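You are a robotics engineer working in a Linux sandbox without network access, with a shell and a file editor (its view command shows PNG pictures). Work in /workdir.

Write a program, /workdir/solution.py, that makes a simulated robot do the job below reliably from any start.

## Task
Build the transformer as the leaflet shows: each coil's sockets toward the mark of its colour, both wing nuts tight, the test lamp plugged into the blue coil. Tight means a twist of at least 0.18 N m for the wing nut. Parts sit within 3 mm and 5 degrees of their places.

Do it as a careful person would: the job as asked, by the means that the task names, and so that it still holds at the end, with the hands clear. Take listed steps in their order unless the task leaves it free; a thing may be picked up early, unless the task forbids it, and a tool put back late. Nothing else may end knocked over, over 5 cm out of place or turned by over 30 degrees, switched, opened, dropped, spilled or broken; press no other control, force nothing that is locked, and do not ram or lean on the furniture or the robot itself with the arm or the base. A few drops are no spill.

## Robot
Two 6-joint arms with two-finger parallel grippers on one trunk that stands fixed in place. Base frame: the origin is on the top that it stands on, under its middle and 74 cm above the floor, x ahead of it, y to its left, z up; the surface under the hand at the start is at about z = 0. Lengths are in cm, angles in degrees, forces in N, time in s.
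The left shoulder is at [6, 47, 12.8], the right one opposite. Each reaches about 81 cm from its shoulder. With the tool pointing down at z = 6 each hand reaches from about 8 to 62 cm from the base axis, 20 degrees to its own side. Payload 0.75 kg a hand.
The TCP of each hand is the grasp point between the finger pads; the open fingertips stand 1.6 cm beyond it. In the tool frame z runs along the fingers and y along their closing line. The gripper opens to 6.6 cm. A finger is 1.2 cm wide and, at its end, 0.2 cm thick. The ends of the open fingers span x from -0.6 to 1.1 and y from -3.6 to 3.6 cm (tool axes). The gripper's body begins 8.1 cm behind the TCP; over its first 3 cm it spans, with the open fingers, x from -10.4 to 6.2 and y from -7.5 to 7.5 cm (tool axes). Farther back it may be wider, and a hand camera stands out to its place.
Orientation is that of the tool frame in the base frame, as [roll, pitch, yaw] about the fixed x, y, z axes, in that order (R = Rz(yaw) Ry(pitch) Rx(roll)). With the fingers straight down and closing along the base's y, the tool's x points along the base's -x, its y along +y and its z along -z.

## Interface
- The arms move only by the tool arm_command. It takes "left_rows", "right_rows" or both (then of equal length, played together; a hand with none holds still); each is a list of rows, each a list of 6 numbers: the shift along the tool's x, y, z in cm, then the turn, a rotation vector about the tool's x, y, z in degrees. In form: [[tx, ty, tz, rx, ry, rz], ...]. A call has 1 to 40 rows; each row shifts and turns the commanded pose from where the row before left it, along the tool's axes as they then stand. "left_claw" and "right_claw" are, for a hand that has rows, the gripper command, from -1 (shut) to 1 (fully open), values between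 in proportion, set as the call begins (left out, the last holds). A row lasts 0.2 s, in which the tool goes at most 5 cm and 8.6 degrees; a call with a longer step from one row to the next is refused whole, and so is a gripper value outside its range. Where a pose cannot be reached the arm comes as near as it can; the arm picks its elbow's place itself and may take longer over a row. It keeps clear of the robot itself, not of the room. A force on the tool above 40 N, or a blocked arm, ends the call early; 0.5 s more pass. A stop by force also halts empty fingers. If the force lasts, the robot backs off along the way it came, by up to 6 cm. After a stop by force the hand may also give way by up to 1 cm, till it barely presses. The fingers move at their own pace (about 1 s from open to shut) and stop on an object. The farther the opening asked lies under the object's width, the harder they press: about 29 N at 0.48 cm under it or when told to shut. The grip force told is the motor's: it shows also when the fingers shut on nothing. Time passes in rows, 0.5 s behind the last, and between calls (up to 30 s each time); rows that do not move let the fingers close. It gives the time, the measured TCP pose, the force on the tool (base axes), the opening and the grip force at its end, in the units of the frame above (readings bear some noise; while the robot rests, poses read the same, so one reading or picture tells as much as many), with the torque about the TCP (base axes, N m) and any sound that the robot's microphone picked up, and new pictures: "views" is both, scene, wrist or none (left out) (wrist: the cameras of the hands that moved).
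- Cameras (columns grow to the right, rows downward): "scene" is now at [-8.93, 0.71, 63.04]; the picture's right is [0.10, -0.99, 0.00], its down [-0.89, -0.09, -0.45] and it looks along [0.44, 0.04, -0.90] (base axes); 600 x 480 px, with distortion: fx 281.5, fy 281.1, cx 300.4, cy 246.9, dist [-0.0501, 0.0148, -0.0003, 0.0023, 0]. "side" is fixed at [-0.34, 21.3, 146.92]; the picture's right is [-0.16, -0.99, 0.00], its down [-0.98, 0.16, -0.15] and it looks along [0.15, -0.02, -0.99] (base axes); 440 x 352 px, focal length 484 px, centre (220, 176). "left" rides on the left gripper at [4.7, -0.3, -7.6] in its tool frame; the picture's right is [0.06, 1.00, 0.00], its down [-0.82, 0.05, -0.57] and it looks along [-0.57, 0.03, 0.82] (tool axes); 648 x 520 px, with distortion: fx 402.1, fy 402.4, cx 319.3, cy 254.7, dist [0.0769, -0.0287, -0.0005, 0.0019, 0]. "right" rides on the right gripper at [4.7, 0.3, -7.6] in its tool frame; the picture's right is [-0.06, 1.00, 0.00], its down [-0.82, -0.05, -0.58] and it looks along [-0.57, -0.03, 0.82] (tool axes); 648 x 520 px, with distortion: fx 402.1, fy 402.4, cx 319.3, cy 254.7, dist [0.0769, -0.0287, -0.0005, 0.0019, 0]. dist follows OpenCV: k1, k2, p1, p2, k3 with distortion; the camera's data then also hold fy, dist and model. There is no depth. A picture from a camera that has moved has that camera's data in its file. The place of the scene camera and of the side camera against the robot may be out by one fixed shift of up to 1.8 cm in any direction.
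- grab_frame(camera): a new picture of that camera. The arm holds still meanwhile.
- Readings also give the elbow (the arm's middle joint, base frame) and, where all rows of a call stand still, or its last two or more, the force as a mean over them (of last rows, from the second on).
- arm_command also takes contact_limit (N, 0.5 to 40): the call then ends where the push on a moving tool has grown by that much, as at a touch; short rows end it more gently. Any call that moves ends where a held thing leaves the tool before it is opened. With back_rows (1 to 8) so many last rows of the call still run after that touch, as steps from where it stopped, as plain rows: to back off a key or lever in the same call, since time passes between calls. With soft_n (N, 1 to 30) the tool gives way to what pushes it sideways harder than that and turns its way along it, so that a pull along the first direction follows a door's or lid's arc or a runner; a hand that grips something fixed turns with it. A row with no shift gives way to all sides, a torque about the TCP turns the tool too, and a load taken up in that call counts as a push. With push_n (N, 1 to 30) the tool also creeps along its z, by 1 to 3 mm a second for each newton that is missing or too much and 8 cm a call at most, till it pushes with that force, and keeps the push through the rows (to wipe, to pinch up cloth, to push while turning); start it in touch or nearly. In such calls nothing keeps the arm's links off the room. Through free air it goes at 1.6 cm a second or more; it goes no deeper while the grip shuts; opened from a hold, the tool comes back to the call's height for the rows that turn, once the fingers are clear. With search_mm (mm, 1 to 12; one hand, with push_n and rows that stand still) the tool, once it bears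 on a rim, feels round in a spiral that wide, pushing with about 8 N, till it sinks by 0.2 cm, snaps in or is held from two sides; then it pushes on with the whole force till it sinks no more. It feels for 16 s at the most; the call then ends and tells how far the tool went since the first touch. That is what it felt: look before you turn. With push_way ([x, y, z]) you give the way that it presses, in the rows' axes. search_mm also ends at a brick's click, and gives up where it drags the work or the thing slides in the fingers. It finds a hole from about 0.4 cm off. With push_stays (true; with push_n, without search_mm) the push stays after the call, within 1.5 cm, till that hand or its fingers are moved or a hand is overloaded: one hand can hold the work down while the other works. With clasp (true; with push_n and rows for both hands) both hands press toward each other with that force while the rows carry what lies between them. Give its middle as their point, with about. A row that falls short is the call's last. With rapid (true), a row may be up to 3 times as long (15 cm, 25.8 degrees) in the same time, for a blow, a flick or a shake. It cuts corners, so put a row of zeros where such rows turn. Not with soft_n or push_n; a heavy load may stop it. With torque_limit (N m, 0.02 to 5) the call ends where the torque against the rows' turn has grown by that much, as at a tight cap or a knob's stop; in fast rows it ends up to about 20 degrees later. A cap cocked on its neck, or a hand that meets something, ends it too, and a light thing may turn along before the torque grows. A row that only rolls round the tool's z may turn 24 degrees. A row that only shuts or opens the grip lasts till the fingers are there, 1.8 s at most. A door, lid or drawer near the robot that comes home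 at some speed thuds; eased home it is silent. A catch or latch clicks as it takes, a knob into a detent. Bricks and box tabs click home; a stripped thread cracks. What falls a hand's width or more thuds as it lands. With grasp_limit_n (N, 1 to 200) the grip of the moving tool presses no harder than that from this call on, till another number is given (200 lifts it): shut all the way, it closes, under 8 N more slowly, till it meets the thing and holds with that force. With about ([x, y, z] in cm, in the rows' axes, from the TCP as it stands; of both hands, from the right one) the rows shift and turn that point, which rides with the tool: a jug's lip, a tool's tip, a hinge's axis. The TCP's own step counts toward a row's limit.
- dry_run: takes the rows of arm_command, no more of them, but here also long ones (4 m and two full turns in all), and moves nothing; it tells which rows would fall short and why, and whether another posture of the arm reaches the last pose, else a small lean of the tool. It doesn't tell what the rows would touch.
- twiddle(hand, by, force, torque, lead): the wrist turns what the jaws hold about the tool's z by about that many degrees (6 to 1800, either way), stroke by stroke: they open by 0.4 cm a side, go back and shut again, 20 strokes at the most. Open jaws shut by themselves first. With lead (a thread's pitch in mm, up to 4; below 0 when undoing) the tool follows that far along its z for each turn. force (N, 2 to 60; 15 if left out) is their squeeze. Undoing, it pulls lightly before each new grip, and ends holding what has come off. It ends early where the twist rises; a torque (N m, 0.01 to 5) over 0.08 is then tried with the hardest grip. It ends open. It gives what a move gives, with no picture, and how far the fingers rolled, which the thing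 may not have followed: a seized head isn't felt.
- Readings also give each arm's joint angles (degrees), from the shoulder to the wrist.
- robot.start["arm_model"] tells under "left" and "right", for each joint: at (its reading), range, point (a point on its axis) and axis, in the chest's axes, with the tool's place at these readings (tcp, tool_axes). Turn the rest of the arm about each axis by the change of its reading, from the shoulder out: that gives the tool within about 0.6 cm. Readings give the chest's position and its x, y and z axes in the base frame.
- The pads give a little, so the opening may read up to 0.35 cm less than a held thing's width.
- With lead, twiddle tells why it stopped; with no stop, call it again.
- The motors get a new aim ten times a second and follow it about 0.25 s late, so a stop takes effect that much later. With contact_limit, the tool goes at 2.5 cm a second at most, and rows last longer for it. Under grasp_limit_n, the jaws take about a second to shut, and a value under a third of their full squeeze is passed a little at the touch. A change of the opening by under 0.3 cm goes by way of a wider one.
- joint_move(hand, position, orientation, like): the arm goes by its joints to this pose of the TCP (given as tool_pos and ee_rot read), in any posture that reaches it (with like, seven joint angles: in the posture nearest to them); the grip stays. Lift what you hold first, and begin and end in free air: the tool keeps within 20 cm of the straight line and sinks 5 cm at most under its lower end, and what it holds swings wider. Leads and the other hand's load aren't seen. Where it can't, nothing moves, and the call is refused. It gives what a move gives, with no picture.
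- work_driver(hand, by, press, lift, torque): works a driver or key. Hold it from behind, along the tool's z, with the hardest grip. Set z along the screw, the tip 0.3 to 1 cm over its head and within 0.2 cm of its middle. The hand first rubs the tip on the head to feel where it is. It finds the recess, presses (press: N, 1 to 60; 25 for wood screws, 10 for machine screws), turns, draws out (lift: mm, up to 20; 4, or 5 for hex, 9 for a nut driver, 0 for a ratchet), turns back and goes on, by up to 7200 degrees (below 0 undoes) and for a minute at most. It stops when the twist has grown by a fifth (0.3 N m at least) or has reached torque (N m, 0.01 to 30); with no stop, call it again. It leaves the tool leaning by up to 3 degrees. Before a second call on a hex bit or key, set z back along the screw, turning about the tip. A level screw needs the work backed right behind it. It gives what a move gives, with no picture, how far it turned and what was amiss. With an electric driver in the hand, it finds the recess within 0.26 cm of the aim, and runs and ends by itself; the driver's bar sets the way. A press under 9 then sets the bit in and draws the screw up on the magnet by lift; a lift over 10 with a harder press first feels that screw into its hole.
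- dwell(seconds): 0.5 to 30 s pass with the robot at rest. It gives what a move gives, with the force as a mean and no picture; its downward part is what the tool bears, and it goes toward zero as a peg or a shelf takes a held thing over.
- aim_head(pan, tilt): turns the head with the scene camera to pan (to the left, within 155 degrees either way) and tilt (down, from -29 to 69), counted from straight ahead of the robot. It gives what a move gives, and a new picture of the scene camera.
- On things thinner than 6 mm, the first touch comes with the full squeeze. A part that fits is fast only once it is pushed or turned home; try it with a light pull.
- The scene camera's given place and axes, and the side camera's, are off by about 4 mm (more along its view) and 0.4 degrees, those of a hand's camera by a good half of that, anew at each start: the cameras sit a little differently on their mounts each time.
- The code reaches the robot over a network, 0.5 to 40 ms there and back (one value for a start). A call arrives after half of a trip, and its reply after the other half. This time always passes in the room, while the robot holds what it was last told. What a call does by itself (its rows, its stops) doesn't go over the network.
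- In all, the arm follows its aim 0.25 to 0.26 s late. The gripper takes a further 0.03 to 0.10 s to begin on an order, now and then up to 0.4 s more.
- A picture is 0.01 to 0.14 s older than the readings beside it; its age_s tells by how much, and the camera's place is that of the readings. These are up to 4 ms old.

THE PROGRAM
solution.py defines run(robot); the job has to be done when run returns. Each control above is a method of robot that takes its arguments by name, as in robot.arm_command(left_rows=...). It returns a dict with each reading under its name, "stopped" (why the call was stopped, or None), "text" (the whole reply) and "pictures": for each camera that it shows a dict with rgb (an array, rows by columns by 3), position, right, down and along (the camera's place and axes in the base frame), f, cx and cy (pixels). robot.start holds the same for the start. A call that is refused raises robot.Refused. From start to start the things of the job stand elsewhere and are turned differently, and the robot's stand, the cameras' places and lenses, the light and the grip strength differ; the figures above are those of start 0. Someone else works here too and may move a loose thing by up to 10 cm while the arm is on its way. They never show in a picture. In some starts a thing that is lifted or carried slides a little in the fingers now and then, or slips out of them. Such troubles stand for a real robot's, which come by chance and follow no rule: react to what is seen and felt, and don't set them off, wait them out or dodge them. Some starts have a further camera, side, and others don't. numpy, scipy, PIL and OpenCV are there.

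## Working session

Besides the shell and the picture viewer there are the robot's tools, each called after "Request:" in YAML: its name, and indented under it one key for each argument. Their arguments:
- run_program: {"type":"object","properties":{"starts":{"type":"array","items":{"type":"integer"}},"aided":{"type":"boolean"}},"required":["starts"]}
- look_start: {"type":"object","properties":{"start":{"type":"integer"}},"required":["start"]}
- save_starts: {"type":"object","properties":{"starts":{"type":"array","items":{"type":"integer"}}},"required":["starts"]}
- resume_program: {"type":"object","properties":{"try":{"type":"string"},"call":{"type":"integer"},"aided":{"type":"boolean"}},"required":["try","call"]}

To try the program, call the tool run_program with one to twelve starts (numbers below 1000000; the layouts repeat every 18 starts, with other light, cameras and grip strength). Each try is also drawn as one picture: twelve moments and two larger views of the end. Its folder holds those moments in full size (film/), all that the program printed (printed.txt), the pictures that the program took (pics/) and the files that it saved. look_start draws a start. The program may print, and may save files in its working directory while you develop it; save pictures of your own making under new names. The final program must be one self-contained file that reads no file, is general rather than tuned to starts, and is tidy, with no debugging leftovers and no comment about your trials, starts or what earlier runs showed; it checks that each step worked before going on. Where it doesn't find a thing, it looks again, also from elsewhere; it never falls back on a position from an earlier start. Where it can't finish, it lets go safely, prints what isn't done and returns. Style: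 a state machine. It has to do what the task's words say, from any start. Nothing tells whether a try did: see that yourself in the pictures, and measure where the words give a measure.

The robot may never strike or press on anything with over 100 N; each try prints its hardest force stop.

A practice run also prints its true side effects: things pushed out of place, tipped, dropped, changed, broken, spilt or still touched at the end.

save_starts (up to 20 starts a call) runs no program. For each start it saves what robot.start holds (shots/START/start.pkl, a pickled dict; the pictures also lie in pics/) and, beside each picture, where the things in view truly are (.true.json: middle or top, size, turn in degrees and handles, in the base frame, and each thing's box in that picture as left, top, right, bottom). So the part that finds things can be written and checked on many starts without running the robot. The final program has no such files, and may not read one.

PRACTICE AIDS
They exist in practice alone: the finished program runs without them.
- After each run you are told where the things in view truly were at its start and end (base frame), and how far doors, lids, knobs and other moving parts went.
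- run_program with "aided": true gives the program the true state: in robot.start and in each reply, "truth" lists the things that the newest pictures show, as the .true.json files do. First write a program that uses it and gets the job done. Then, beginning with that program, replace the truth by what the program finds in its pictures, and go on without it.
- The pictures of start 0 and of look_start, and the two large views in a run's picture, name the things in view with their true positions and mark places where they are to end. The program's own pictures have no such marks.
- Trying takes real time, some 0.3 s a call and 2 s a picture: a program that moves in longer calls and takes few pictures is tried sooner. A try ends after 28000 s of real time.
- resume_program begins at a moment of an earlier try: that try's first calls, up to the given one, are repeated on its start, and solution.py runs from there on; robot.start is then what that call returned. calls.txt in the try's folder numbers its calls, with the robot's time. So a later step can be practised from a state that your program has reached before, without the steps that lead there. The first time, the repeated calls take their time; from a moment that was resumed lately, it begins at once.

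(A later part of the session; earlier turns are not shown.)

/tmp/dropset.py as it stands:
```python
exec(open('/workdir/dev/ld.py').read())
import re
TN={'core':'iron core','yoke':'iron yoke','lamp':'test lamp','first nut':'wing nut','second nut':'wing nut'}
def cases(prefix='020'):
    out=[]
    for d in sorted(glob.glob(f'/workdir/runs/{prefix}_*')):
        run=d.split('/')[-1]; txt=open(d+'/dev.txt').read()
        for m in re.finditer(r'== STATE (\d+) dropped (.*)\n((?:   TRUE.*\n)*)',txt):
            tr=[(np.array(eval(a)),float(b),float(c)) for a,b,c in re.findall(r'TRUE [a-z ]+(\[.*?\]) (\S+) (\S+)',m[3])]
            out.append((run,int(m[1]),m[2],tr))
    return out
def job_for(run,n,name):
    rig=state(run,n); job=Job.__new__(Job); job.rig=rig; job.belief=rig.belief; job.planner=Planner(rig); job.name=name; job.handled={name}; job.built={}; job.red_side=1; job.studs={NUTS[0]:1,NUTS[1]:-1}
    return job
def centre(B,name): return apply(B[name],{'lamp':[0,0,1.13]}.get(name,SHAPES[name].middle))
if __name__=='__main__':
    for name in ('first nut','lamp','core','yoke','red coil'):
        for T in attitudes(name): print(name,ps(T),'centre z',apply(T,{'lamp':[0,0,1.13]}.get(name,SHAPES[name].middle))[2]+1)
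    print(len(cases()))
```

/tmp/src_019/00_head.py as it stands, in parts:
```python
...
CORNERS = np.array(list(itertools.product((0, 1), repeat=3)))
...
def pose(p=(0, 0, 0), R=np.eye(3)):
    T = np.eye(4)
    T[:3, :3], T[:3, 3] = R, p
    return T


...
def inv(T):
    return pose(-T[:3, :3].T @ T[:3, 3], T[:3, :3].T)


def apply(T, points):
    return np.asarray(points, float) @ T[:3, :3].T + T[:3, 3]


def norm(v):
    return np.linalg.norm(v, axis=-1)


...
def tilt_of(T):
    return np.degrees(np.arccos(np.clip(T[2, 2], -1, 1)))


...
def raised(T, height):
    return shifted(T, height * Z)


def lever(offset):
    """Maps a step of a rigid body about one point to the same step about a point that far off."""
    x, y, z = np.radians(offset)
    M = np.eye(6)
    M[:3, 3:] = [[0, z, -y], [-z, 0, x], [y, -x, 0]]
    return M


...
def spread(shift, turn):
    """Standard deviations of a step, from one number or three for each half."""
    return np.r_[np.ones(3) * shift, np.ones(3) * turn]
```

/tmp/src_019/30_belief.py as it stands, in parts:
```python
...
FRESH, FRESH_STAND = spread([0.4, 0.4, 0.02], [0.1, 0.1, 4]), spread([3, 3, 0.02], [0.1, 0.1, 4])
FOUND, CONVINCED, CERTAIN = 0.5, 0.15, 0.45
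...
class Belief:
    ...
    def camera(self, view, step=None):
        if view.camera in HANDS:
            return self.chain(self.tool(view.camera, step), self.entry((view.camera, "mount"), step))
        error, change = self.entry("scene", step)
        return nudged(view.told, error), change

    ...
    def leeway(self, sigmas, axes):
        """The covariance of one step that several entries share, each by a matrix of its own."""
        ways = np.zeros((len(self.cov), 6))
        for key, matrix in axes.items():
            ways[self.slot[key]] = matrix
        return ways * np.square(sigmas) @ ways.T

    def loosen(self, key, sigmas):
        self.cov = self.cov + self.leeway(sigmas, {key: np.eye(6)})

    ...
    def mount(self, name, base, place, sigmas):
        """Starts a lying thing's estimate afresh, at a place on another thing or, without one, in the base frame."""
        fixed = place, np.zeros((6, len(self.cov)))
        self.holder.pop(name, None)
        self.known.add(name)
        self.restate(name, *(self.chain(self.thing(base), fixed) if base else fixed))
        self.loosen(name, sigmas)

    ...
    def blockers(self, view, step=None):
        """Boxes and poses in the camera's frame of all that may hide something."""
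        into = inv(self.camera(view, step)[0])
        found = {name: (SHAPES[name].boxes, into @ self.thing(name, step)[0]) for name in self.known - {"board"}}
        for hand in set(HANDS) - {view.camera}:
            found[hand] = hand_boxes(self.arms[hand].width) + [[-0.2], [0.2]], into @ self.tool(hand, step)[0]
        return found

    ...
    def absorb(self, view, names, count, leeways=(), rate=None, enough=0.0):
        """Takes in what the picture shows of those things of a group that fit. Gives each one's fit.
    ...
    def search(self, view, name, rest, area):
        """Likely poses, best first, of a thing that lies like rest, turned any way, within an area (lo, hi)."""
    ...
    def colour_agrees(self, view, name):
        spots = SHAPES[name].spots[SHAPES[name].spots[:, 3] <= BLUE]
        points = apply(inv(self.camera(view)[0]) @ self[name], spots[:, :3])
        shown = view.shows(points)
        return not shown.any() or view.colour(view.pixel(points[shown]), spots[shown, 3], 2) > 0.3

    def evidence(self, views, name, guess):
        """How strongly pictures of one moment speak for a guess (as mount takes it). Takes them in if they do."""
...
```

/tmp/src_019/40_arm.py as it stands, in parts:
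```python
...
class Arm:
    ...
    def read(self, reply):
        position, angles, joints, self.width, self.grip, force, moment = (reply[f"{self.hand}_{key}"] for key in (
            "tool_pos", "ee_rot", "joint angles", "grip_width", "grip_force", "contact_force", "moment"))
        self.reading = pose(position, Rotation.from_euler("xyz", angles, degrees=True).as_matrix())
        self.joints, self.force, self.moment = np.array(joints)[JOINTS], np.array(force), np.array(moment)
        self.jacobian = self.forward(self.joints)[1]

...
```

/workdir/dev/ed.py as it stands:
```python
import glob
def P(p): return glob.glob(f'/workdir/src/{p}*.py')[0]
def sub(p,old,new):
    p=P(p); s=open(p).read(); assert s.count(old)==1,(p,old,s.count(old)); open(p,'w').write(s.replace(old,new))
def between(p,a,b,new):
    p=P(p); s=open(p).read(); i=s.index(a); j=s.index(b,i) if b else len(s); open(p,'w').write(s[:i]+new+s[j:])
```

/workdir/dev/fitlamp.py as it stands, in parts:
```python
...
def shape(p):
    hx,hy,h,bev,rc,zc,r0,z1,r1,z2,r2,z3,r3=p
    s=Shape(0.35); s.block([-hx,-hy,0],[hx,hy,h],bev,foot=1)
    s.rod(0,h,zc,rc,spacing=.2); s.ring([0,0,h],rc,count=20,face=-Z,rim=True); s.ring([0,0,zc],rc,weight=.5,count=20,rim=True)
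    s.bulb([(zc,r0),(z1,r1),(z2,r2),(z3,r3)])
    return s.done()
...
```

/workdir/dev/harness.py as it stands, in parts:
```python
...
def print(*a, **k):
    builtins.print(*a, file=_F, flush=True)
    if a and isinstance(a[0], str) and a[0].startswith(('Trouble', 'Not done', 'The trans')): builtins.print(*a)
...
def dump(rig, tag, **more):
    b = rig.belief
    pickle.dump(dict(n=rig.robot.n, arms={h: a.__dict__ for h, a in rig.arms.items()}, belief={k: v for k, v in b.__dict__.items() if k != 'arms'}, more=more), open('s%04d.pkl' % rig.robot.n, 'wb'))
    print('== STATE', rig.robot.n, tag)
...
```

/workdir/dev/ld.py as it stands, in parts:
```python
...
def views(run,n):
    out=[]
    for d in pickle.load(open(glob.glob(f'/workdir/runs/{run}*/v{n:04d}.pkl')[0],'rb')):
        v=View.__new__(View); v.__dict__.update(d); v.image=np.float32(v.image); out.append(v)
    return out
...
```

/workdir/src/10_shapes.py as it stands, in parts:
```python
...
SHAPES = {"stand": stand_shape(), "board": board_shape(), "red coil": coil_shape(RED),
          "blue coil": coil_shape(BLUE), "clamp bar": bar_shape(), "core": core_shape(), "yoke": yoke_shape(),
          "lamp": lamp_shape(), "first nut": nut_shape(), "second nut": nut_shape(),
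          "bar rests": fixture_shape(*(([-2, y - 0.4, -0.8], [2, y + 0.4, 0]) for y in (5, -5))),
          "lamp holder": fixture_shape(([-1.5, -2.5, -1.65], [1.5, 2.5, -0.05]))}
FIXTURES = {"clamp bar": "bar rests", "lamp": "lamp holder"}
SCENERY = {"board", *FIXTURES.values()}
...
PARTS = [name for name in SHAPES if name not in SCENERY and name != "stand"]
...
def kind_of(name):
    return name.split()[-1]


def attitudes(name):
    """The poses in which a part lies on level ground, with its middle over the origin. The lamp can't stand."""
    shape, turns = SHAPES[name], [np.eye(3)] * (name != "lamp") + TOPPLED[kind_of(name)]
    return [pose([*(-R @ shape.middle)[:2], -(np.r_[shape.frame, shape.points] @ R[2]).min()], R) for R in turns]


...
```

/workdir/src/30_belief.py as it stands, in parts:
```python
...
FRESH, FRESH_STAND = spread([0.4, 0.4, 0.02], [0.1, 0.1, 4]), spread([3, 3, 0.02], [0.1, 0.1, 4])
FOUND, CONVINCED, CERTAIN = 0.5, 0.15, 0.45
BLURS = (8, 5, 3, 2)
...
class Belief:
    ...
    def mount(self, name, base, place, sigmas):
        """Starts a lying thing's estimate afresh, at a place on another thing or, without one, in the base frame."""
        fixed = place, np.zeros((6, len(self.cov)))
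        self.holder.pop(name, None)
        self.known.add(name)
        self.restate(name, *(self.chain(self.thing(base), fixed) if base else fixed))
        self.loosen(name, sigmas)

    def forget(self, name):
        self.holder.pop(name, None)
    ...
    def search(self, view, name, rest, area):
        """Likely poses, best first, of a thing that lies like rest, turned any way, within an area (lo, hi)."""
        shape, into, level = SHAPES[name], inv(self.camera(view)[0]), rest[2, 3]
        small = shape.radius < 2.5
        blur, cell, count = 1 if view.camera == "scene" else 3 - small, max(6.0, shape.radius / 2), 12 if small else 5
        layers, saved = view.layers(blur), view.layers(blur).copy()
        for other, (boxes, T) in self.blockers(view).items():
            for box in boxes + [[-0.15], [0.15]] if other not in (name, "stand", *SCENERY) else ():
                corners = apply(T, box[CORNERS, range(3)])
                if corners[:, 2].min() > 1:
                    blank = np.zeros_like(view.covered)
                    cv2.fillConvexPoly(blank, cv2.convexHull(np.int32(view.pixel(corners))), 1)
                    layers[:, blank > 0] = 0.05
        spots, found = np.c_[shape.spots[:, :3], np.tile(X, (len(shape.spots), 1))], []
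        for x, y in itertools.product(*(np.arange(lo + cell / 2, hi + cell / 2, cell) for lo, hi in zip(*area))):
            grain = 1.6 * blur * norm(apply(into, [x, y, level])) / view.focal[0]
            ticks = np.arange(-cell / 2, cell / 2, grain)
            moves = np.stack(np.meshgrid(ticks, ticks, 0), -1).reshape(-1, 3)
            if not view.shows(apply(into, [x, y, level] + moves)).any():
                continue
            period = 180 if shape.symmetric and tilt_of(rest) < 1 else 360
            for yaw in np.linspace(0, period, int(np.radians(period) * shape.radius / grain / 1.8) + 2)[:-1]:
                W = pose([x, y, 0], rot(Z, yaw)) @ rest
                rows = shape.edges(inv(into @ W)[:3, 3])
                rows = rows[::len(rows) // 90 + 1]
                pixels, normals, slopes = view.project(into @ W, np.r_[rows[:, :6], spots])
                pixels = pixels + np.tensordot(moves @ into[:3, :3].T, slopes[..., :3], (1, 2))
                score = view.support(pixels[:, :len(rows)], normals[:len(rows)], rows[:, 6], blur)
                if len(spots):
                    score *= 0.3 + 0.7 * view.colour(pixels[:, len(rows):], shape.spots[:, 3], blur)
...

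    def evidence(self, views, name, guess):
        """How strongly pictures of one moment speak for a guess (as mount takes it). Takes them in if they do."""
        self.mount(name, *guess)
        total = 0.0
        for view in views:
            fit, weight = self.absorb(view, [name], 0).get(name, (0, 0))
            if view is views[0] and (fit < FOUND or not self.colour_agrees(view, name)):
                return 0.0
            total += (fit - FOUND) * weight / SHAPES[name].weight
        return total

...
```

```bash
cd /workdir && PYTHONPATH=dev python - <<'EOF'
from ed import *
sub('30','''FOUND, CONVINCED''','''LEANING = spread(0.6, [12, 12, 8])
FOUND, CONVINCED''')
sub('30','''        self.loosen(name, sigmas)

    def forget''','''        self.cov += self.leeway(sigmas, {name: lever(-self[name][:3, :3] @ SHAPES[name].middle)})

    def forget''')
sub('30','''        shape, into, level = SHAPES[name], inv(self.camera(view)[0]), rest[2, 3]
        small = shape.radius < 2.5
        blur, cell, count = 1 if view.camera == "scene" else 3 - small, max(6.0, shape.radius / 2), 12 if small else 5
        layers, saved = view.layers(blur), view.layers(blur).copy()
        for other, (boxes, T) in self.blockers(view).items():
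            for box in boxes + [[-0.15], [0.15]] if other not in (name, "stand", *SCENERY) else ():
                corners = apply(T, box[CORNERS, range(3)])
                if corners[:, 2].min() > 1:
''','''        shape, camera, body = SHAPES[name], self.camera(view)[0], apply(rest, SHAPES[name].points)
        into, level, radius = inv(camera), body[:, 2].min(), norm(body[:, :2]).max()
        small = radius < 2.7
        blur, cell, count = 1 if view.camera == "scene" else 3 - small, max(6.0, radius / 2), 12 if small else 5
        layers, saved = view.layers(blur), view.layers(blur).copy()
        for other, (boxes, T) in self.blockers(view).items():
            for box in boxes + [[-0.15], [0.15]] if other not in (name, "stand", *SCENERY) else ():
                corners = apply(T, box[CORNERS, range(3)])
                if corners[:, 2].min() > 1 and apply(camera, corners)[:, 2].max() > level + 0.5:
''')
sub('30','np.radians(period) * shape.radius / grain','np.radians(period) * radius / grain')
sub('30','''    def evidence(self, views, name, guess):''','''    def evidence(self, views, name, guess):''')
sub('30','''self.absorb(view, [name], 0).get''','''self.absorb(view, [name], 3 * (guess[2] is LEANING)).get''')
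EOF
cat > /tmp/cands.py <<'EOF'
import sys; part=int(sys.argv[1])
exec(open('/tmp/dropset.py').read().split("if __name__")[0])
DEBUG=lambda *a:None
def rests(job,name):
    B=job.belief; ground=[(B['board'][2,3],job.area('board',5)),(B['stand'][2,3],job.area('stand',0))]
    out=[(raised(T,l),a,'%d/%d'%(i,j)) for j,(l,a) in enumerate(ground) for i,T in enumerate(attitudes(name))]
    if name in FIXTURES: out.insert(0,(pose((B['board'][2,3]-SHAPES[FIXTURES[name]].lo[2])*Z),job.area(FIXTURES[name],1),'fix'))
    for o in B.known.intersection(PARTS)-{name}:
        if SHAPES[o].radius>3: out.append((raised(attitudes(name)[0],apply(B[o],SHAPES[o].frame)[:,2].max()),job.area(o,0),'on '+o))
    return out
res=[]
for k,(run,n,name,tr) in enumerate(cases()):
    if k%2!=part: continue
    job=job_for(run,n,name); B=job.belief; V=views(run,n); B.forget(name); value,cov=dict(B.value),B.cov.copy(); C=[]; t0=time.process_time(); ts=0
    for rest,area,tag in rests(job,name):
        for vi,v in enumerate(V):
            t=time.process_time(); found=B.search(v,name,rest,area); ts+=time.process_time()-t
            for rank,T in enumerate(found):
                for sig in (FRESH,LEANING) if rank<3 else (FRESH,):
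                    B.mount(name,'stand',inv(B['stand'])@T,sig); fits=[]
                    for w in sorted(V,key=lambda o:o is not v):
                        f=B.absorb(w,[name],3*(sig is LEANING)).get(name,(0,0)); fits.append((f[0],f[1]/SHAPES[name].weight))
                        if w is v and (f[0]<0.45 or not B.colour_agrees(w,name)): break
                    err=min([(norm(centre(B,name)-c),abs(min(tilt_of(B[name])-ti,(180-tilt_of(B[name])-ti) if kind_of(name) in('yoke','bar') else 999,key=abs))) for c,y,ti in tr] or [(99,99)])
                    C.append((tag,vi,rank,sig is LEANING,fits,err,B[name].copy()))
                    B.value,B.cov=dict(value),cov.copy(); B.forget(name)
    res.append((run,n,name,tr,C))
    ev=lambda c:sum((f-.5)*w for f,w in c[4]) if len(c[4])==3 else -9
    out=[]
    for lean in (False,True):
        c=max((c for c in C if c[3]==lean),key=ev); out.append('%s v%d r%d ev %.2f err %.1f %.0f'%(c[0],c[1],c[2],ev(c),*c[5]))
    print(run,n,name,[(t[0][2],t[2]) for t in tr],'|',' || '.join(out),'| %.0fs search %.0fs'%(time.process_time()-t0,ts),flush=True)
    pickle.dump(res,open(f'/tmp/cands{part}.pkl','wb'))
EOF
export OPENBLAS_NUM_THREADS=1; (python /tmp/cands.py 0 > /tmp/c0.txt 2>&1 &) ; timeout 570 python /tmp/cands.py 1 > /tmp/c1.txt 2>&1; cat /tmp/c0.txt /tmp/c1.txt | sed 's/np.float64//g'
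```

```text
020_start0 25 first nut [((2.0), 0.0), ((2.0), 0.0)] | 0/0 v1 r5 ev 0.51 err 0.4 0 || 3/0 v0 r0 ev 0.26 err 34.6 170 | 33s search 14s
020_start0 57 lamp [((3.6), 90.0)] | 0/1 v0 r2 ev 0.29 err 0.1 0 || 0/1 v2 r0 ev 0.72 err 0.3 0 | 47s search 23s
020_start0 91 blue coil [((3.1), 0.0)] | 0/0 v0 r0 ev 0.97 err 0.4 0 || 0/0 v0 r0 ev 0.98 err 0.4 0 | 56s search 39s
020_start0 124 second nut [((2.0), 0.0), ((1.7), 124.0)] | 2/0 v0 r4 ev 0.24 err 0.4 0 || 2/0 v1 r0 ev 0.31 err 0.4 4 | 28s search 14s
020_start1 42 second nut [((2.0), 0.0), ((3.8), 180.0)] | 0/0 v2 r11 ev 0.15 err 15.7 180 || 0/0 v0 r1 ev 0.14 err 33.7 167 | 35s search 16s
020_start1 76 yoke [((2.4), 54.0)] | 2/0 v1 r2 ev 0.10 err 9.8 36 || 0/0 v1 r0 ev 0.13 err 34.6 24 | 26s search 13s
020_start1 112 blue coil [((3.1), 0.0)] | 0/0 v1 r1 ev 0.97 err 0.3 0 || 0/0 v0 r2 ev 0.98 err 0.3 0 | 57s search 41s
020_start2 25 first nut [((3.8), 0.0), ((2.0), 0.0)] | 0/1 v2 r3 ev 0.58 err 0.4 0 || 0/1 v1 r1 ev 0.66 err 0.4 4 | 32s search 14s
020_start2 57 lamp [((2.8), 130.0)] | 2/0 v2 r0 ev 0.14 err 0.4 40 || 0/0 v1 r2 ev 0.30 err 1.0 52 | 42s search 21s
020_start2 92 clamp bar [((2.9), 9.0)] | fix v1 r1 ev 0.32 err 0.9 9 || 0/0 v0 r0 ev 0.56 err 0.6 2 | 14s search 7s
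020_start2 124 red coil [((7.3), 0.0)] | 4/1 v2 r0 ev -0.03 err 3.5 180 || 0/1 v0 r2 ev 0.92 err 0.5 0 | 51s search 34s
020_start4 25 first nut [((2.0), 0.0), ((2.0), 0.0)] | 0/0 v1 r3 ev 0.44 err 0.3 0 || 0/0 v2 r1 ev 0.25 err 33.1 13 | 34s search 15s
020_start4 57 lamp [((2.8), 130.0)] | 3/0 v2 r2 ev 0.77 err 0.2 0 || 3/0 v2 r2 ev 0.80 err 0.2 0 | 44s search 23s
020_start4 86 clamp bar [((2.2), 0.0)] | fix v0 r0 ev 0.64 err 0.2 0 || fix v1 r0 ev 0.64 err 0.2 4 | 14s search 7s
020_start0 41 second nut [((2.0), 0.0), ((2.0), 0.0)] | 0/0 v1 r4 ev 0.45 err 0.4 0 || 3/0 v0 r0 ev 0.31 err 35.9 170 | 34s search 15s
020_start0 75 yoke [((3.0), 12.0)] | 2/0 v0 r0 ev 0.26 err 11.6 78 || 0/0 v1 r0 ev 0.88 err 0.3 0 | 24s search 12s
020_start0 107 red coil [((3.6), 90.0)] | 2/0 v2 r0 ev 0.71 err 0.4 0 || 2/0 v2 r0 ev 0.72 err 0.4 0 | 55s search 40s
020_start1 25 first nut [((2.0), 0.0), ((2.0), 0.0)] | 0/0 v1 r1 ev 0.46 err 0.5 0 || 0/0 v1 r1 ev 0.39 err 0.5 3 | 34s search 16s
020_start1 58 lamp [((3.6), 38.0)] | 3/0 v1 r1 ev 0.15 err 1.1 92 || 3/0 v1 r1 ev 0.40 err 0.6 97 | 45s search 24s
020_start1 93 clamp bar [((4.0), 22.0)] | fix v0 r0 ev 0.10 err 1.9 22 || fix v2 r1 ev 0.55 err 0.4 2 | 15s search 8s
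020_start1 128 red coil [((3.1), 0.0)] | 0/0 v2 r0 ev 0.87 err 0.2 0 || 0/0 v2 r0 ev 0.88 err 0.2 0 | 56s search 42s
020_start2 41 second nut [((3.8), 0.0), ((2.0), 0.0)] | 0/1 v1 r1 ev 0.57 err 0.5 0 || 0/1 v2 r2 ev 0.61 err 0.5 2 | 33s search 14s
020_start2 73 yoke [((2.0), 90.0)] | 2/0 v2 r3 ev 0.39 err 0.6 0 || on clamp bar v2 r0 ev 0.25 err 14.5 72 | 23s search 11s
020_start2 108 blue coil [((3.1), 0.0)] | 0/0 v2 r0 ev 0.92 err 0.5 0 || 0/0 v2 r0 ev 0.96 err 0.5 0 | 53s search 36s
020_start2 136 second nut [((3.8), 0.0), ((1.8), 90.0)] | 0/1 v1 r4 ev 0.51 err 0.5 0 || 0/1 v0 r1 ev 0.52 err 0.5 3 | 27s search 14s
020_start4 41 second nut [((2.0), 0.0), ((2.0), 0.0)] | 0/0 v2 r11 ev 0.51 err 0.3 0 || 3/0 v2 r1 ev 0.16 err 32.7 160 | 35s search 16s
020_start4 73 yoke [((2.0), 0.0)] | 0/0 v1 r0 ev 0.77 err 0.2 0 || 0/0 v1 r0 ev 0.80 err 0.2 0 | 25s search 12s
020_start4 102 blue coil [((3.1), 0.0)] | 0/0 v2 r0 ev 0.99 err 0.1 0 || 0/0 v1 r0 ev 0.99 err 0.1 1 | 55s search 38s
020_start4 135 second nut [((2.0), 0.0), ((2.2), 15.0)] | 0/0 v1 r4 ev 0.36 err 0.2 15 || 2/1 v2 r0 ev 0.19 err 26.0 124 | 27s search 14s
```

```bash
cd /workdir && wc -l src/*.py && cat src/00_head.py src/10_shapes.py
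```

```text
  105 src/00_head.py
  292 src/10_shapes.py
  115 src/20_view.py
  390 src/30_belief.py
  219 src/40_arm.py
  176 src/50_plan.py
  205 src/60_hand.py
  296 src/70_job.py
 1798 total
"""Builds the demountable transformer: core, coils, yoke, clamp bar, wing nuts, test lamp.

Every part has an edge model. Each picture is fitted with these models and refines one common estimate
of the parts' poses, the cameras' mounts and the arms' errors. A state machine picks each part, checks
it in the hand, sets it in by small felt steps and checks its seat. Units: cm, degrees, N.
"""
import collections
import contextlib
import itertools

import cv2
import numpy as np
from scipy.spatial.transform import Rotation

# ------------------------------------------------------------------------------------------ geometry

X, Y, Z = np.eye(3)
DOWN = np.diag([-1.0, 1.0, -1.0])
CORNERS = np.array(list(itertools.product((0, 1), repeat=3)))


def rot(axis, degrees=1.0):
    return cv2.Rodrigues(np.radians(np.asarray(axis, float) * degrees))[0]


def rotvec(R):
    return Rotation.from_matrix(R).as_rotvec(degrees=True)


def pose(p=(0, 0, 0), R=np.eye(3)):
    T = np.eye(4)
    T[:3, :3], T[:3, 3] = R, p
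    return T


def turned(yaw):
    return pose(R=rot(Z, yaw))


def inv(T):
    return pose(-T[:3, :3].T @ T[:3, 3], T[:3, :3].T)


def apply(T, points):
    return np.asarray(points, float) @ T[:3, :3].T + T[:3, 3]


def norm(v):
    return np.linalg.norm(v, axis=-1)


def unit(v):
    return v / np.maximum(norm(v), 1e-9)[..., None]


def wrap(degrees, period=360):
    return (degrees + period / 2) % period - period / 2


def yaw_of(T):
    return np.degrees(np.arctan2(T[1, 0] - T[0, 1], T[0, 0] + T[1, 1]))


def tilt_of(T):
    return np.degrees(np.arccos(np.clip(T[2, 2], -1, 1)))


def nudged(T, step):
    """T shifted by step[:3] and turned about its own origin by step[3:], both in the outer axes."""
    return pose(T[:3, 3] + step[:3], rot(step[3:]) @ T[:3, :3])


def gap(A, B):
    """The step that takes pose B to pose A."""
    return np.r_[A[:3, 3] - B[:3, 3], rotvec(A[:3, :3] @ B[:3, :3].T)]


def shifted(T, shift):
    return pose(T[:3, 3] + shift, T[:3, :3])


def raised(T, height):
    return shifted(T, height * Z)


def lever(offset):
    """Maps a step of a rigid body about one point to the same step about a point that far off."""
    x, y, z = np.radians(offset)
    M = np.eye(6)
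    M[:3, 3:] = [[0, z, -y], [-z, 0, x], [y, -x, 0]]
    return M


def both(R):
    """Turns both halves of a step."""
    M = np.zeros((6, 6))
    M[:3, :3] = M[3:, 3:] = R[:3, :3]
    return M


def spread(shift, turn):
    """Standard deviations of a step, from one number or three for each half."""
    return np.r_[np.ones(3) * shift, np.ones(3) * turn]


# -------------------------------------------------------------------------------------------- models

CONVEX, CONCAVE, SMOOTH, FLANK = range(4)
RED, BLUE, DARK, BRIGHT = range(4)


class Shape:
    """A thing as short pieces of its edges, spots of its colour, and the boxes that it fills."""

    def __init__(self, spacing=0.45, symmetric=True):
        self.spacing, self.symmetric = spacing, symmetric
        self.pieces, self.spots, self.boxes = [], [], []

    def piece(self, point, along, face1, face2, bevel=0.0, weight=1.0, sign=0, kind=CONVEX):
        self.pieces.append(np.r_[point, along, face1, face2, bevel, weight, sign, kind])

    def line(self, a, b, face1, face2, bevel=0.0, weight=1.0, sign=0, kind=CONVEX):
        length = norm(b - a)
        count, margin = max(1, round(length / self.spacing)), min(0.3, (0.1 + bevel) / length)
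        for t in margin + (1 - 2 * margin) * (np.arange(count) + 0.5) / count:
            self.piece(a + t * (b - a), (b - a) / length, face1, face2, bevel, weight, sign, kind)

    def solid(self, lo, hi):
        self.boxes.append([np.minimum(lo, hi), np.maximum(lo, hi)])

    def prism(self, outline, axis, start, end, bevel=0.04, weight=1.0, foot=0.5):
        """A counterclockwise outline drawn out along an axis; foot weighs the edges that it stands on."""
        w, u, v = np.roll(np.eye(3), -axis, 0)
        corners = [a * u + b * v for a, b in outline]
        following = corners[1:] + corners[:1]
        sides = [unit(np.cross(q - p, w)) for p, q in zip(corners, following)]
        for i, (p, q) in enumerate(zip(corners, following)):
            for level, cap in ((start, -w), (end, w)):
                low = min(cap[2], sides[i][2]) < -0.5
                self.line(p + level * w, q + level * w, sides[i], cap, bevel, weight * (foot if low else 1))
            ridge = (p + start * w, p + end * w, sides[i - 1], sides[i])
            if np.cross(sides[i - 1], sides[i]) @ w > 0:
                self.line(*ridge, bevel, weight)
            else:
                self.line(*ridge, 0, 0.3 * weight, kind=CONCAVE)

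    def block(self, lo, hi, bevel=0.04, weight=1.0, foot=0.5):
        self.solid(lo, hi)
        (x0, y0, z0), (x1, y1, z1) = self.boxes[-1]
        self.prism([(x0, y0), (x1, y0), (x1, y1), (x0, y1)], 2, z0, z1, bevel, weight, foot)

    def patch(self, centre, u, v, weight=1.0, sign=0):
        """A flat rectangle with half sides u and v; sign is 1 if it is darker than its ground, -1 if lighter."""
        corners = np.array(centre) + [-u - v, u - v, u + v, v - u]
        face = unit(np.cross(u, v))
        for a, b in zip(corners, np.roll(corners, -1, 0)):
            self.line(a, b, face, face, 0, weight, sign)

    def ring(self, centre, radius, sign=0, weight=1.0, count=12, face=Z, rim=False):
        """A level circle: a drawn one or a hole, or the rim of a cylinder."""
        for angle in np.arange(count) * 2 * np.pi / count:
            out = np.array([np.cos(angle), np.sin(angle), 0])
            self.piece(centre + radius * out, np.cross(face, out), face, out if rim else face, 0, weight, sign)

    def rod(self, y, z0, z1, r0, r1=None, spacing=None):
        """The two flanks of an upright cylinder or cone."""
        r1 = r1 or r0
        count = max(1, round((z1 - z0) / (spacing or self.spacing)))
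        for t, way in itertools.product((np.arange(count) + 0.5) / count, (1, -1)):
            self.piece([0, y, z0 + t * (z1 - z0)], way * Z, way * (r1 - r0) / (z1 - z0) * X, Z,
                       r0 + t * (r1 - r0), kind=FLANK)
        r = 0.85 * min(r0, r1)
        self.solid([-r, y - r, z0], [r, y + r, z1])

    def bulb(self, profile, weight):
        """A round body on the z axis, from pairs of level and radius, that shows by its outline alone."""
        slopes = [(r1 - r0) / (z1 - z0) for (z0, r0), (z1, r1) in zip(profile, profile[1:])]
        for (z0, r0), (z1, r1), below, above in zip(profile, profile[1:], slopes, slopes[1:] + [-99]):
            self.rod(0, z0, z1, r0, r1)
            for out in (rot(Z, angle) @ X for angle in range(0, 360, 15)):
                self.piece(z1 * Z + r1 * out, np.cross(Z, out), unit(out - below * Z), unit(out - above * Z),
                           weight=weight, kind=SMOOTH)

    def paint(self, colour, xs, ys, z):
        self.spots += [[x, y, z, colour] for x in xs for y in ys]

    def done(self):
        self.pieces, self.spots = np.array(self.pieces), np.array(self.spots, float).reshape(-1, 4)
        self.boxes = np.array(self.boxes, float).reshape(-1, 2, 3)
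        self.points = self.pieces[:, :3]
        self.lo, self.hi = self.boxes[:, 0].min(0), self.boxes[:, 1].max(0)
        self.middle, self.radius = (self.lo + self.hi) / 2, norm(self.points[:, :2]).max()
        self.frame, self.weight = frame_points(self.boxes), self.edges(np.array([10, 10, 30]))[:, 6].sum()
        return self

    def edges(self, eye):
        """Rows of point, direction, weight and sign for the edge pieces that an eye can see."""
        point, along, face1, face2 = (self.pieces[:, i:i + 3] for i in (0, 3, 6, 9))
        bevel, weight, sign, kind = self.pieces[:, 12:].T
        view = unit(eye - point)
        less, more = np.sort([(face1 * view).sum(1), (face2 * view).sum(1)], 0)
        across, outward = unit(np.cross(along, view)), face1 + face2
        skyline, flank = less < 0.03, kind == FLANK
        bulge = np.where(skyline[:, None], across * np.sign((across * outward).sum(1))[:, None], unit(outward))
        lean = face1[:, :1] * along[:, 2:] * view[:, 2:] / np.maximum(norm(view[:, :2]), 1e-6)[:, None]
        radial = lean * unit(view * [1, 1, 0]) + np.sqrt(np.maximum(1 - lean ** 2, 0)) * across
        point = point + bevel[:, None] * np.where(flank[:, None], radial, bulge - outward)
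        along = np.where(flank[:, None], unit(along + radial * face1[:, :1]), along)
        crease = ~flank & ~skyline & ((face1 * face2).sum(1) < 0.9)
        weight = weight * np.where(crease, np.where(bevel > 0.12, 0.1, 0.5), 1)
        shown = np.choose(kind.astype(int), [more > 0.12, less > 0.1, skyline & (more > 0), np.abs(lean[:, 0]) < 1])
        shown &= (np.abs((along * view).sum(1)) < 0.97) & (weight > 0)
        rows = np.c_[point, along, weight, sign][shown]
        return rows[~hidden(self.boxes, eye, rows[:, :3])]


def hidden(boxes, eye, points, margin=-0.03):
    """Which points lie behind the boxes for an eye."""
    ray = (points - eye + 1e-9)[:, None]
    t0, t1 = (boxes[:, 0] - margin - eye) / ray, (boxes[:, 1] + margin - eye) / ray
    enter, leave = np.minimum(t0, t1).max(2), np.maximum(t0, t1).min(2)
    return ((enter < leave) & (leave > 0) & (enter < 1 - 0.1 / norm(ray))).any(1)


def distance(boxes, points):
    """How far the nearest of the points is from the boxes; below zero inside one."""
    outside = np.maximum(boxes[:, 0] - points[:, None], points[:, None] - boxes[:, 1])
    return (norm(np.maximum(outside, 0)) + np.minimum(outside.max(2), 0)).min(initial=99.0)


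def frame_points(boxes, spacing=1.0):
    """Points along the boxes' edges."""
    found = []
    for (lo, hi), axis in itertools.product(boxes, range(3)):
        ticks = [np.linspace(a, b, 2 + (i == axis) * int((b - a) / spacing)) for i, (a, b) in enumerate(zip(lo, hi))]
        found += itertools.product(*ticks)
    return np.unique(found, axis=0)


# The kit's measures. A part's origin is under its middle; built in, its x points away from the marks.
BOARD_TOP, PLATE_TOP = 1.0, 2.8
LIMB, POST, MARK = 3.7, 7.8, np.array([-6.65, 3.7, 0])
CORE_HEIGHT, BAR_LEVEL, BAR_THICKNESS, STUD_TOP = 6.6, 8.6, 0.8, 10.6
SOCKETS = np.array([-4.19, 0, 1.7])
LAMP_PINS, PITCH = 1.35, 0.1


def board_shape():
    s = Shape(1.2)
    s.block([-13, -30, -1], [13, 30, 0], 0.15, 0.3, 0.3)
    s.patch([0, 0, 0], 12.61 * X, 29.61 * Y, 0.7, 1)
    return s.done()


def stand_shape():
    s = Shape(0.7, symmetric=False)
    s.block([-7.5, -10, -1.5], [5, 10, 0], 0.3, 0.5, 0)
    s.spacing = 0.45
    for k in (1, -1):
        s.block([-2.18, k * 4.77, 0], [2.18, k * 6.38, 1.99], 0.08, 1, 0.3)
        s.block([k * 1.07, -4.85, 0], [k * 1.62, 4.85, 0.74], 0.05, 0.7, 0.3)
        s.rod(k * POST, 0.3, 8.56, 0.515)
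        s.rod(k * POST, 8.56, STUD_TOP - 0.15, 0.29, spacing=0.3)
        s.ring([0, k * POST, 8.56], 0.515, weight=0.5, rim=True)
        s.ring([0, k * POST, STUD_TOP + 0.02], 0.22, weight=0.5, count=8, rim=True)
        s.patch(MARK * [1, k, 1], 0.755 * X, 2.505 * Y, 2)
    return s.done()


def core_shape():
    s, h = Shape(), CORE_HEIGHT
    s.prism([(-4.7, 0), (4.7, 0), (4.7, h), (2.7, h), (2.7, 1.98), (-2.7, 1.98), (-2.7, h), (-4.7, h)], 0, -1, 1)
    s.solid([-1, -4.7, 0], [1, 4.7, 2])
    for k in (1, -1):
        s.solid([-1, k * LIMB - 1, 0], [1, k * LIMB + 1, h])
        s.rod(k * LIMB, h, h + 0.35, 0.245, spacing=0.15)
    return s.done()


def coil_shape(colour):
    s = Shape(symmetric=False)
    s.block([-2.6, -2.6, 3.9], [2.6, 2.6, 4.19], foot=0)
    s.block([-2.6, -2.6, 0], [2.6, 2.6, 0.3], weight=0.3, foot=1)
    s.solid([-2.4, -2.4, 0], [2.4, 2.4, 4.1])
    s.patch([0, 0, 4.19], 1.075 * X, 1.075 * Y, 1, 1)
    s.block([-5.29, -2.19, 0], [-2.4, 2.19, 1.7], 0.08)
    s.patch([-5.29, 0, 0.79], -1.81 * Y, 0.565 * Z, 1, -1)
    for k in (1, -1):
        s.ring(SOCKETS + k * 0.95 * Y, 0.2, 1)
        s.ring(SOCKETS + k * 0.95 * Y, 0.37, -1)
    s.paint(colour, (-1.8, 1.8), (-1.8, 0, 1.8), 4.2)
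    s.paint(colour, (-4.8,), (-1.7, 0, 1.7), 1.7)
    return s.done()


def yoke_shape():
    s = Shape()
    s.block([-1, -4.7, 0], [1, 4.7, 2])
    for k, way in itertools.product((1, -1), repeat=2):
        s.ring([0, k * LIMB, 1 + way], 0.295, 1, 1.5, face=way * Z)
    return s.done()


def bar_shape():
    s = Shape(0.6)
    s.block([-1, -9, 0], [1, 9, BAR_THICKNESS])
    for k in (1, -1):
        s.ring([0, k * POST, BAR_THICKNESS], 0.355, weight=1.5)
    s.paint(DARK, (0,), np.linspace(-8, 8, 9), BAR_THICKNESS)
    return s.done()


def nut_shape():
    s = Shape(0.3)
    s.rod(0, 0, 1.19, 0.81, 0.65)
    s.ring([0, 0, 0.03], 0.81, weight=0.4, count=16, face=-Z, rim=True)
    s.ring([0, 0, 1.19], 0.65, count=16, rim=True)
    s.ring([0, 0, 1.19], 0.335, weight=1.5)
    for k in (1, -1):
        s.block([-0.15, k * 0.6, 0.35], [0.15, k * 1.7, 2.02], 0.125, foot=1)
    s.paint(BRIGHT, (0,), (-1.4, -0.9, 0.9, 1.4), 2)
    return s.done()


def lamp_shape():
    s = Shape(0.35)
    s.block([-0.83, -1.79, 0], [0.83, 1.79, 1.9], 0.19, foot=1)
    s.rod(0, 1.9, 2.35, 0.505, spacing=0.2)
    s.ring([0, 0, 1.9], 0.505, count=20, face=-Z, rim=True)
    s.bulb([(2.35, 0.38), (2.83, 0.575), (3.24, 0.58), (3.6, 0.33)], 0.5)
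    s.paint(BRIGHT, (-0.4, 0.4), (-1.3, -0.8, 0.8, 1.3), 1.9)
    return s.done()


def fixture_shape(*boxes):
    s = Shape()
    for lo, hi in boxes:
        s.block(lo, hi)
    return s.done()


SHAPES = {"stand": stand_shape(), "board": board_shape(), "red coil": coil_shape(RED),
          "blue coil": coil_shape(BLUE), "clamp bar": bar_shape(), "core": core_shape(), "yoke": yoke_shape(),
          "lamp": lamp_shape(), "first nut": nut_shape(), "second nut": nut_shape(),
          "bar rests": fixture_shape(*(([-2, y - 0.4, -0.8], [2, y + 0.4, 0]) for y in (5, -5))),
          "lamp holder": fixture_shape(([-1.5, -2.5, -1.65], [1.5, 2.5, -0.05]))}
FIXTURES = {"clamp bar": "bar rests", "lamp": "lamp holder"}
SCENERY = {"board", *FIXTURES.values()}
NUTS = ("first nut", "second nut")
PARTS = [name for name in SHAPES if name not in SCENERY and name != "stand"]

# How each kind of part may lie once it has fallen over; the nearer to being set up again, the earlier.
TOPPLED = {"core": [rot(Y, 90)], "bar": [], "yoke": [rot(X, 90), rot(Y, 90)],
           "coil": [rot(X, 90), rot(X, -90), rot(Y, 90), rot(Y, 180)],
           "nut": [rot(Y, 90), rot(Y, 124), rot(Y, 180)],
           "lamp": [rot(Y, 90), rot(X, 90) @ rot(Z, 38), rot(X, 90), rot(X, 130)]}


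def kind_of(name):
    return name.split()[-1]


def attitudes(name):
    """The poses in which a part lies on level ground, with its middle over the origin. The lamp can't stand."""
    shape, turns = SHAPES[name], [np.eye(3)] * (name != "lamp") + TOPPLED[kind_of(name)]
    return [pose([*(-R @ shape.middle)[:2], -(np.r_[shape.frame, shape.points] @ R[2]).min()], R) for R in turns]


def finger_outline(width, side):
    """A finger's outline as the hand's camera sees it, in the tool frame: down the back, up the front."""
    corners = np.array([[-3.03, 0.79, -6.45], [-0.138, 0, 1.617], [0.863, 0, 1.617], [0.863, 0.15, 1.617],
                        [1.775, 2.189, -3.0]])
    return (corners + width / 2 * Y) * [1, side, 1]


def finger_edges(width):
    """Edge rows (as Shape.edges gives them) of both fingers."""
    rows = []
    for side in (1, -1):
        top, back, front, outer, base = finger_outline(width, side)
        for a, b, count in ((top, back, 18), (back, front, 6), (outer, (outer + base) / 2, 12)):
            for t in np.linspace(0.15, 0.88, count):
                rows.append(np.r_[a + t * (b - a), -side * unit(b - a), 1, 1])
    return np.array(rows)


def hand_boxes(width):
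    """The room that a hand takes up, in the tool frame."""
    boxes = [[[-3.5, -7.5, -20], [3.5, 7.5, -8.1]], [[-10.4, -2.5, -14], [-3.5, 2.5, -8.1]],
             [[3.5, -1.5, -12], [6.2, 1.5, -7.3]]]
    for z0, z1, x0, x1, thick in ((0.8, 1.6, -0.45, 1.05, 0.5), (0, 0.8, -0.7, 1.2, 0.9), (-2, 0, -1.45, 1.6, 1.75),
                                  (-4.5, -2, -2.3, 2.1, 2.4), (-8.1, -4.5, -3.3, 3.0, 2.6)):
        boxes += [[[x0, width / 2, z0], [x1, width / 2 + thick, z1]],
                  [[x0, -width / 2 - thick, z0], [x1, -width / 2, z1]]]
    return np.array(boxes)
```

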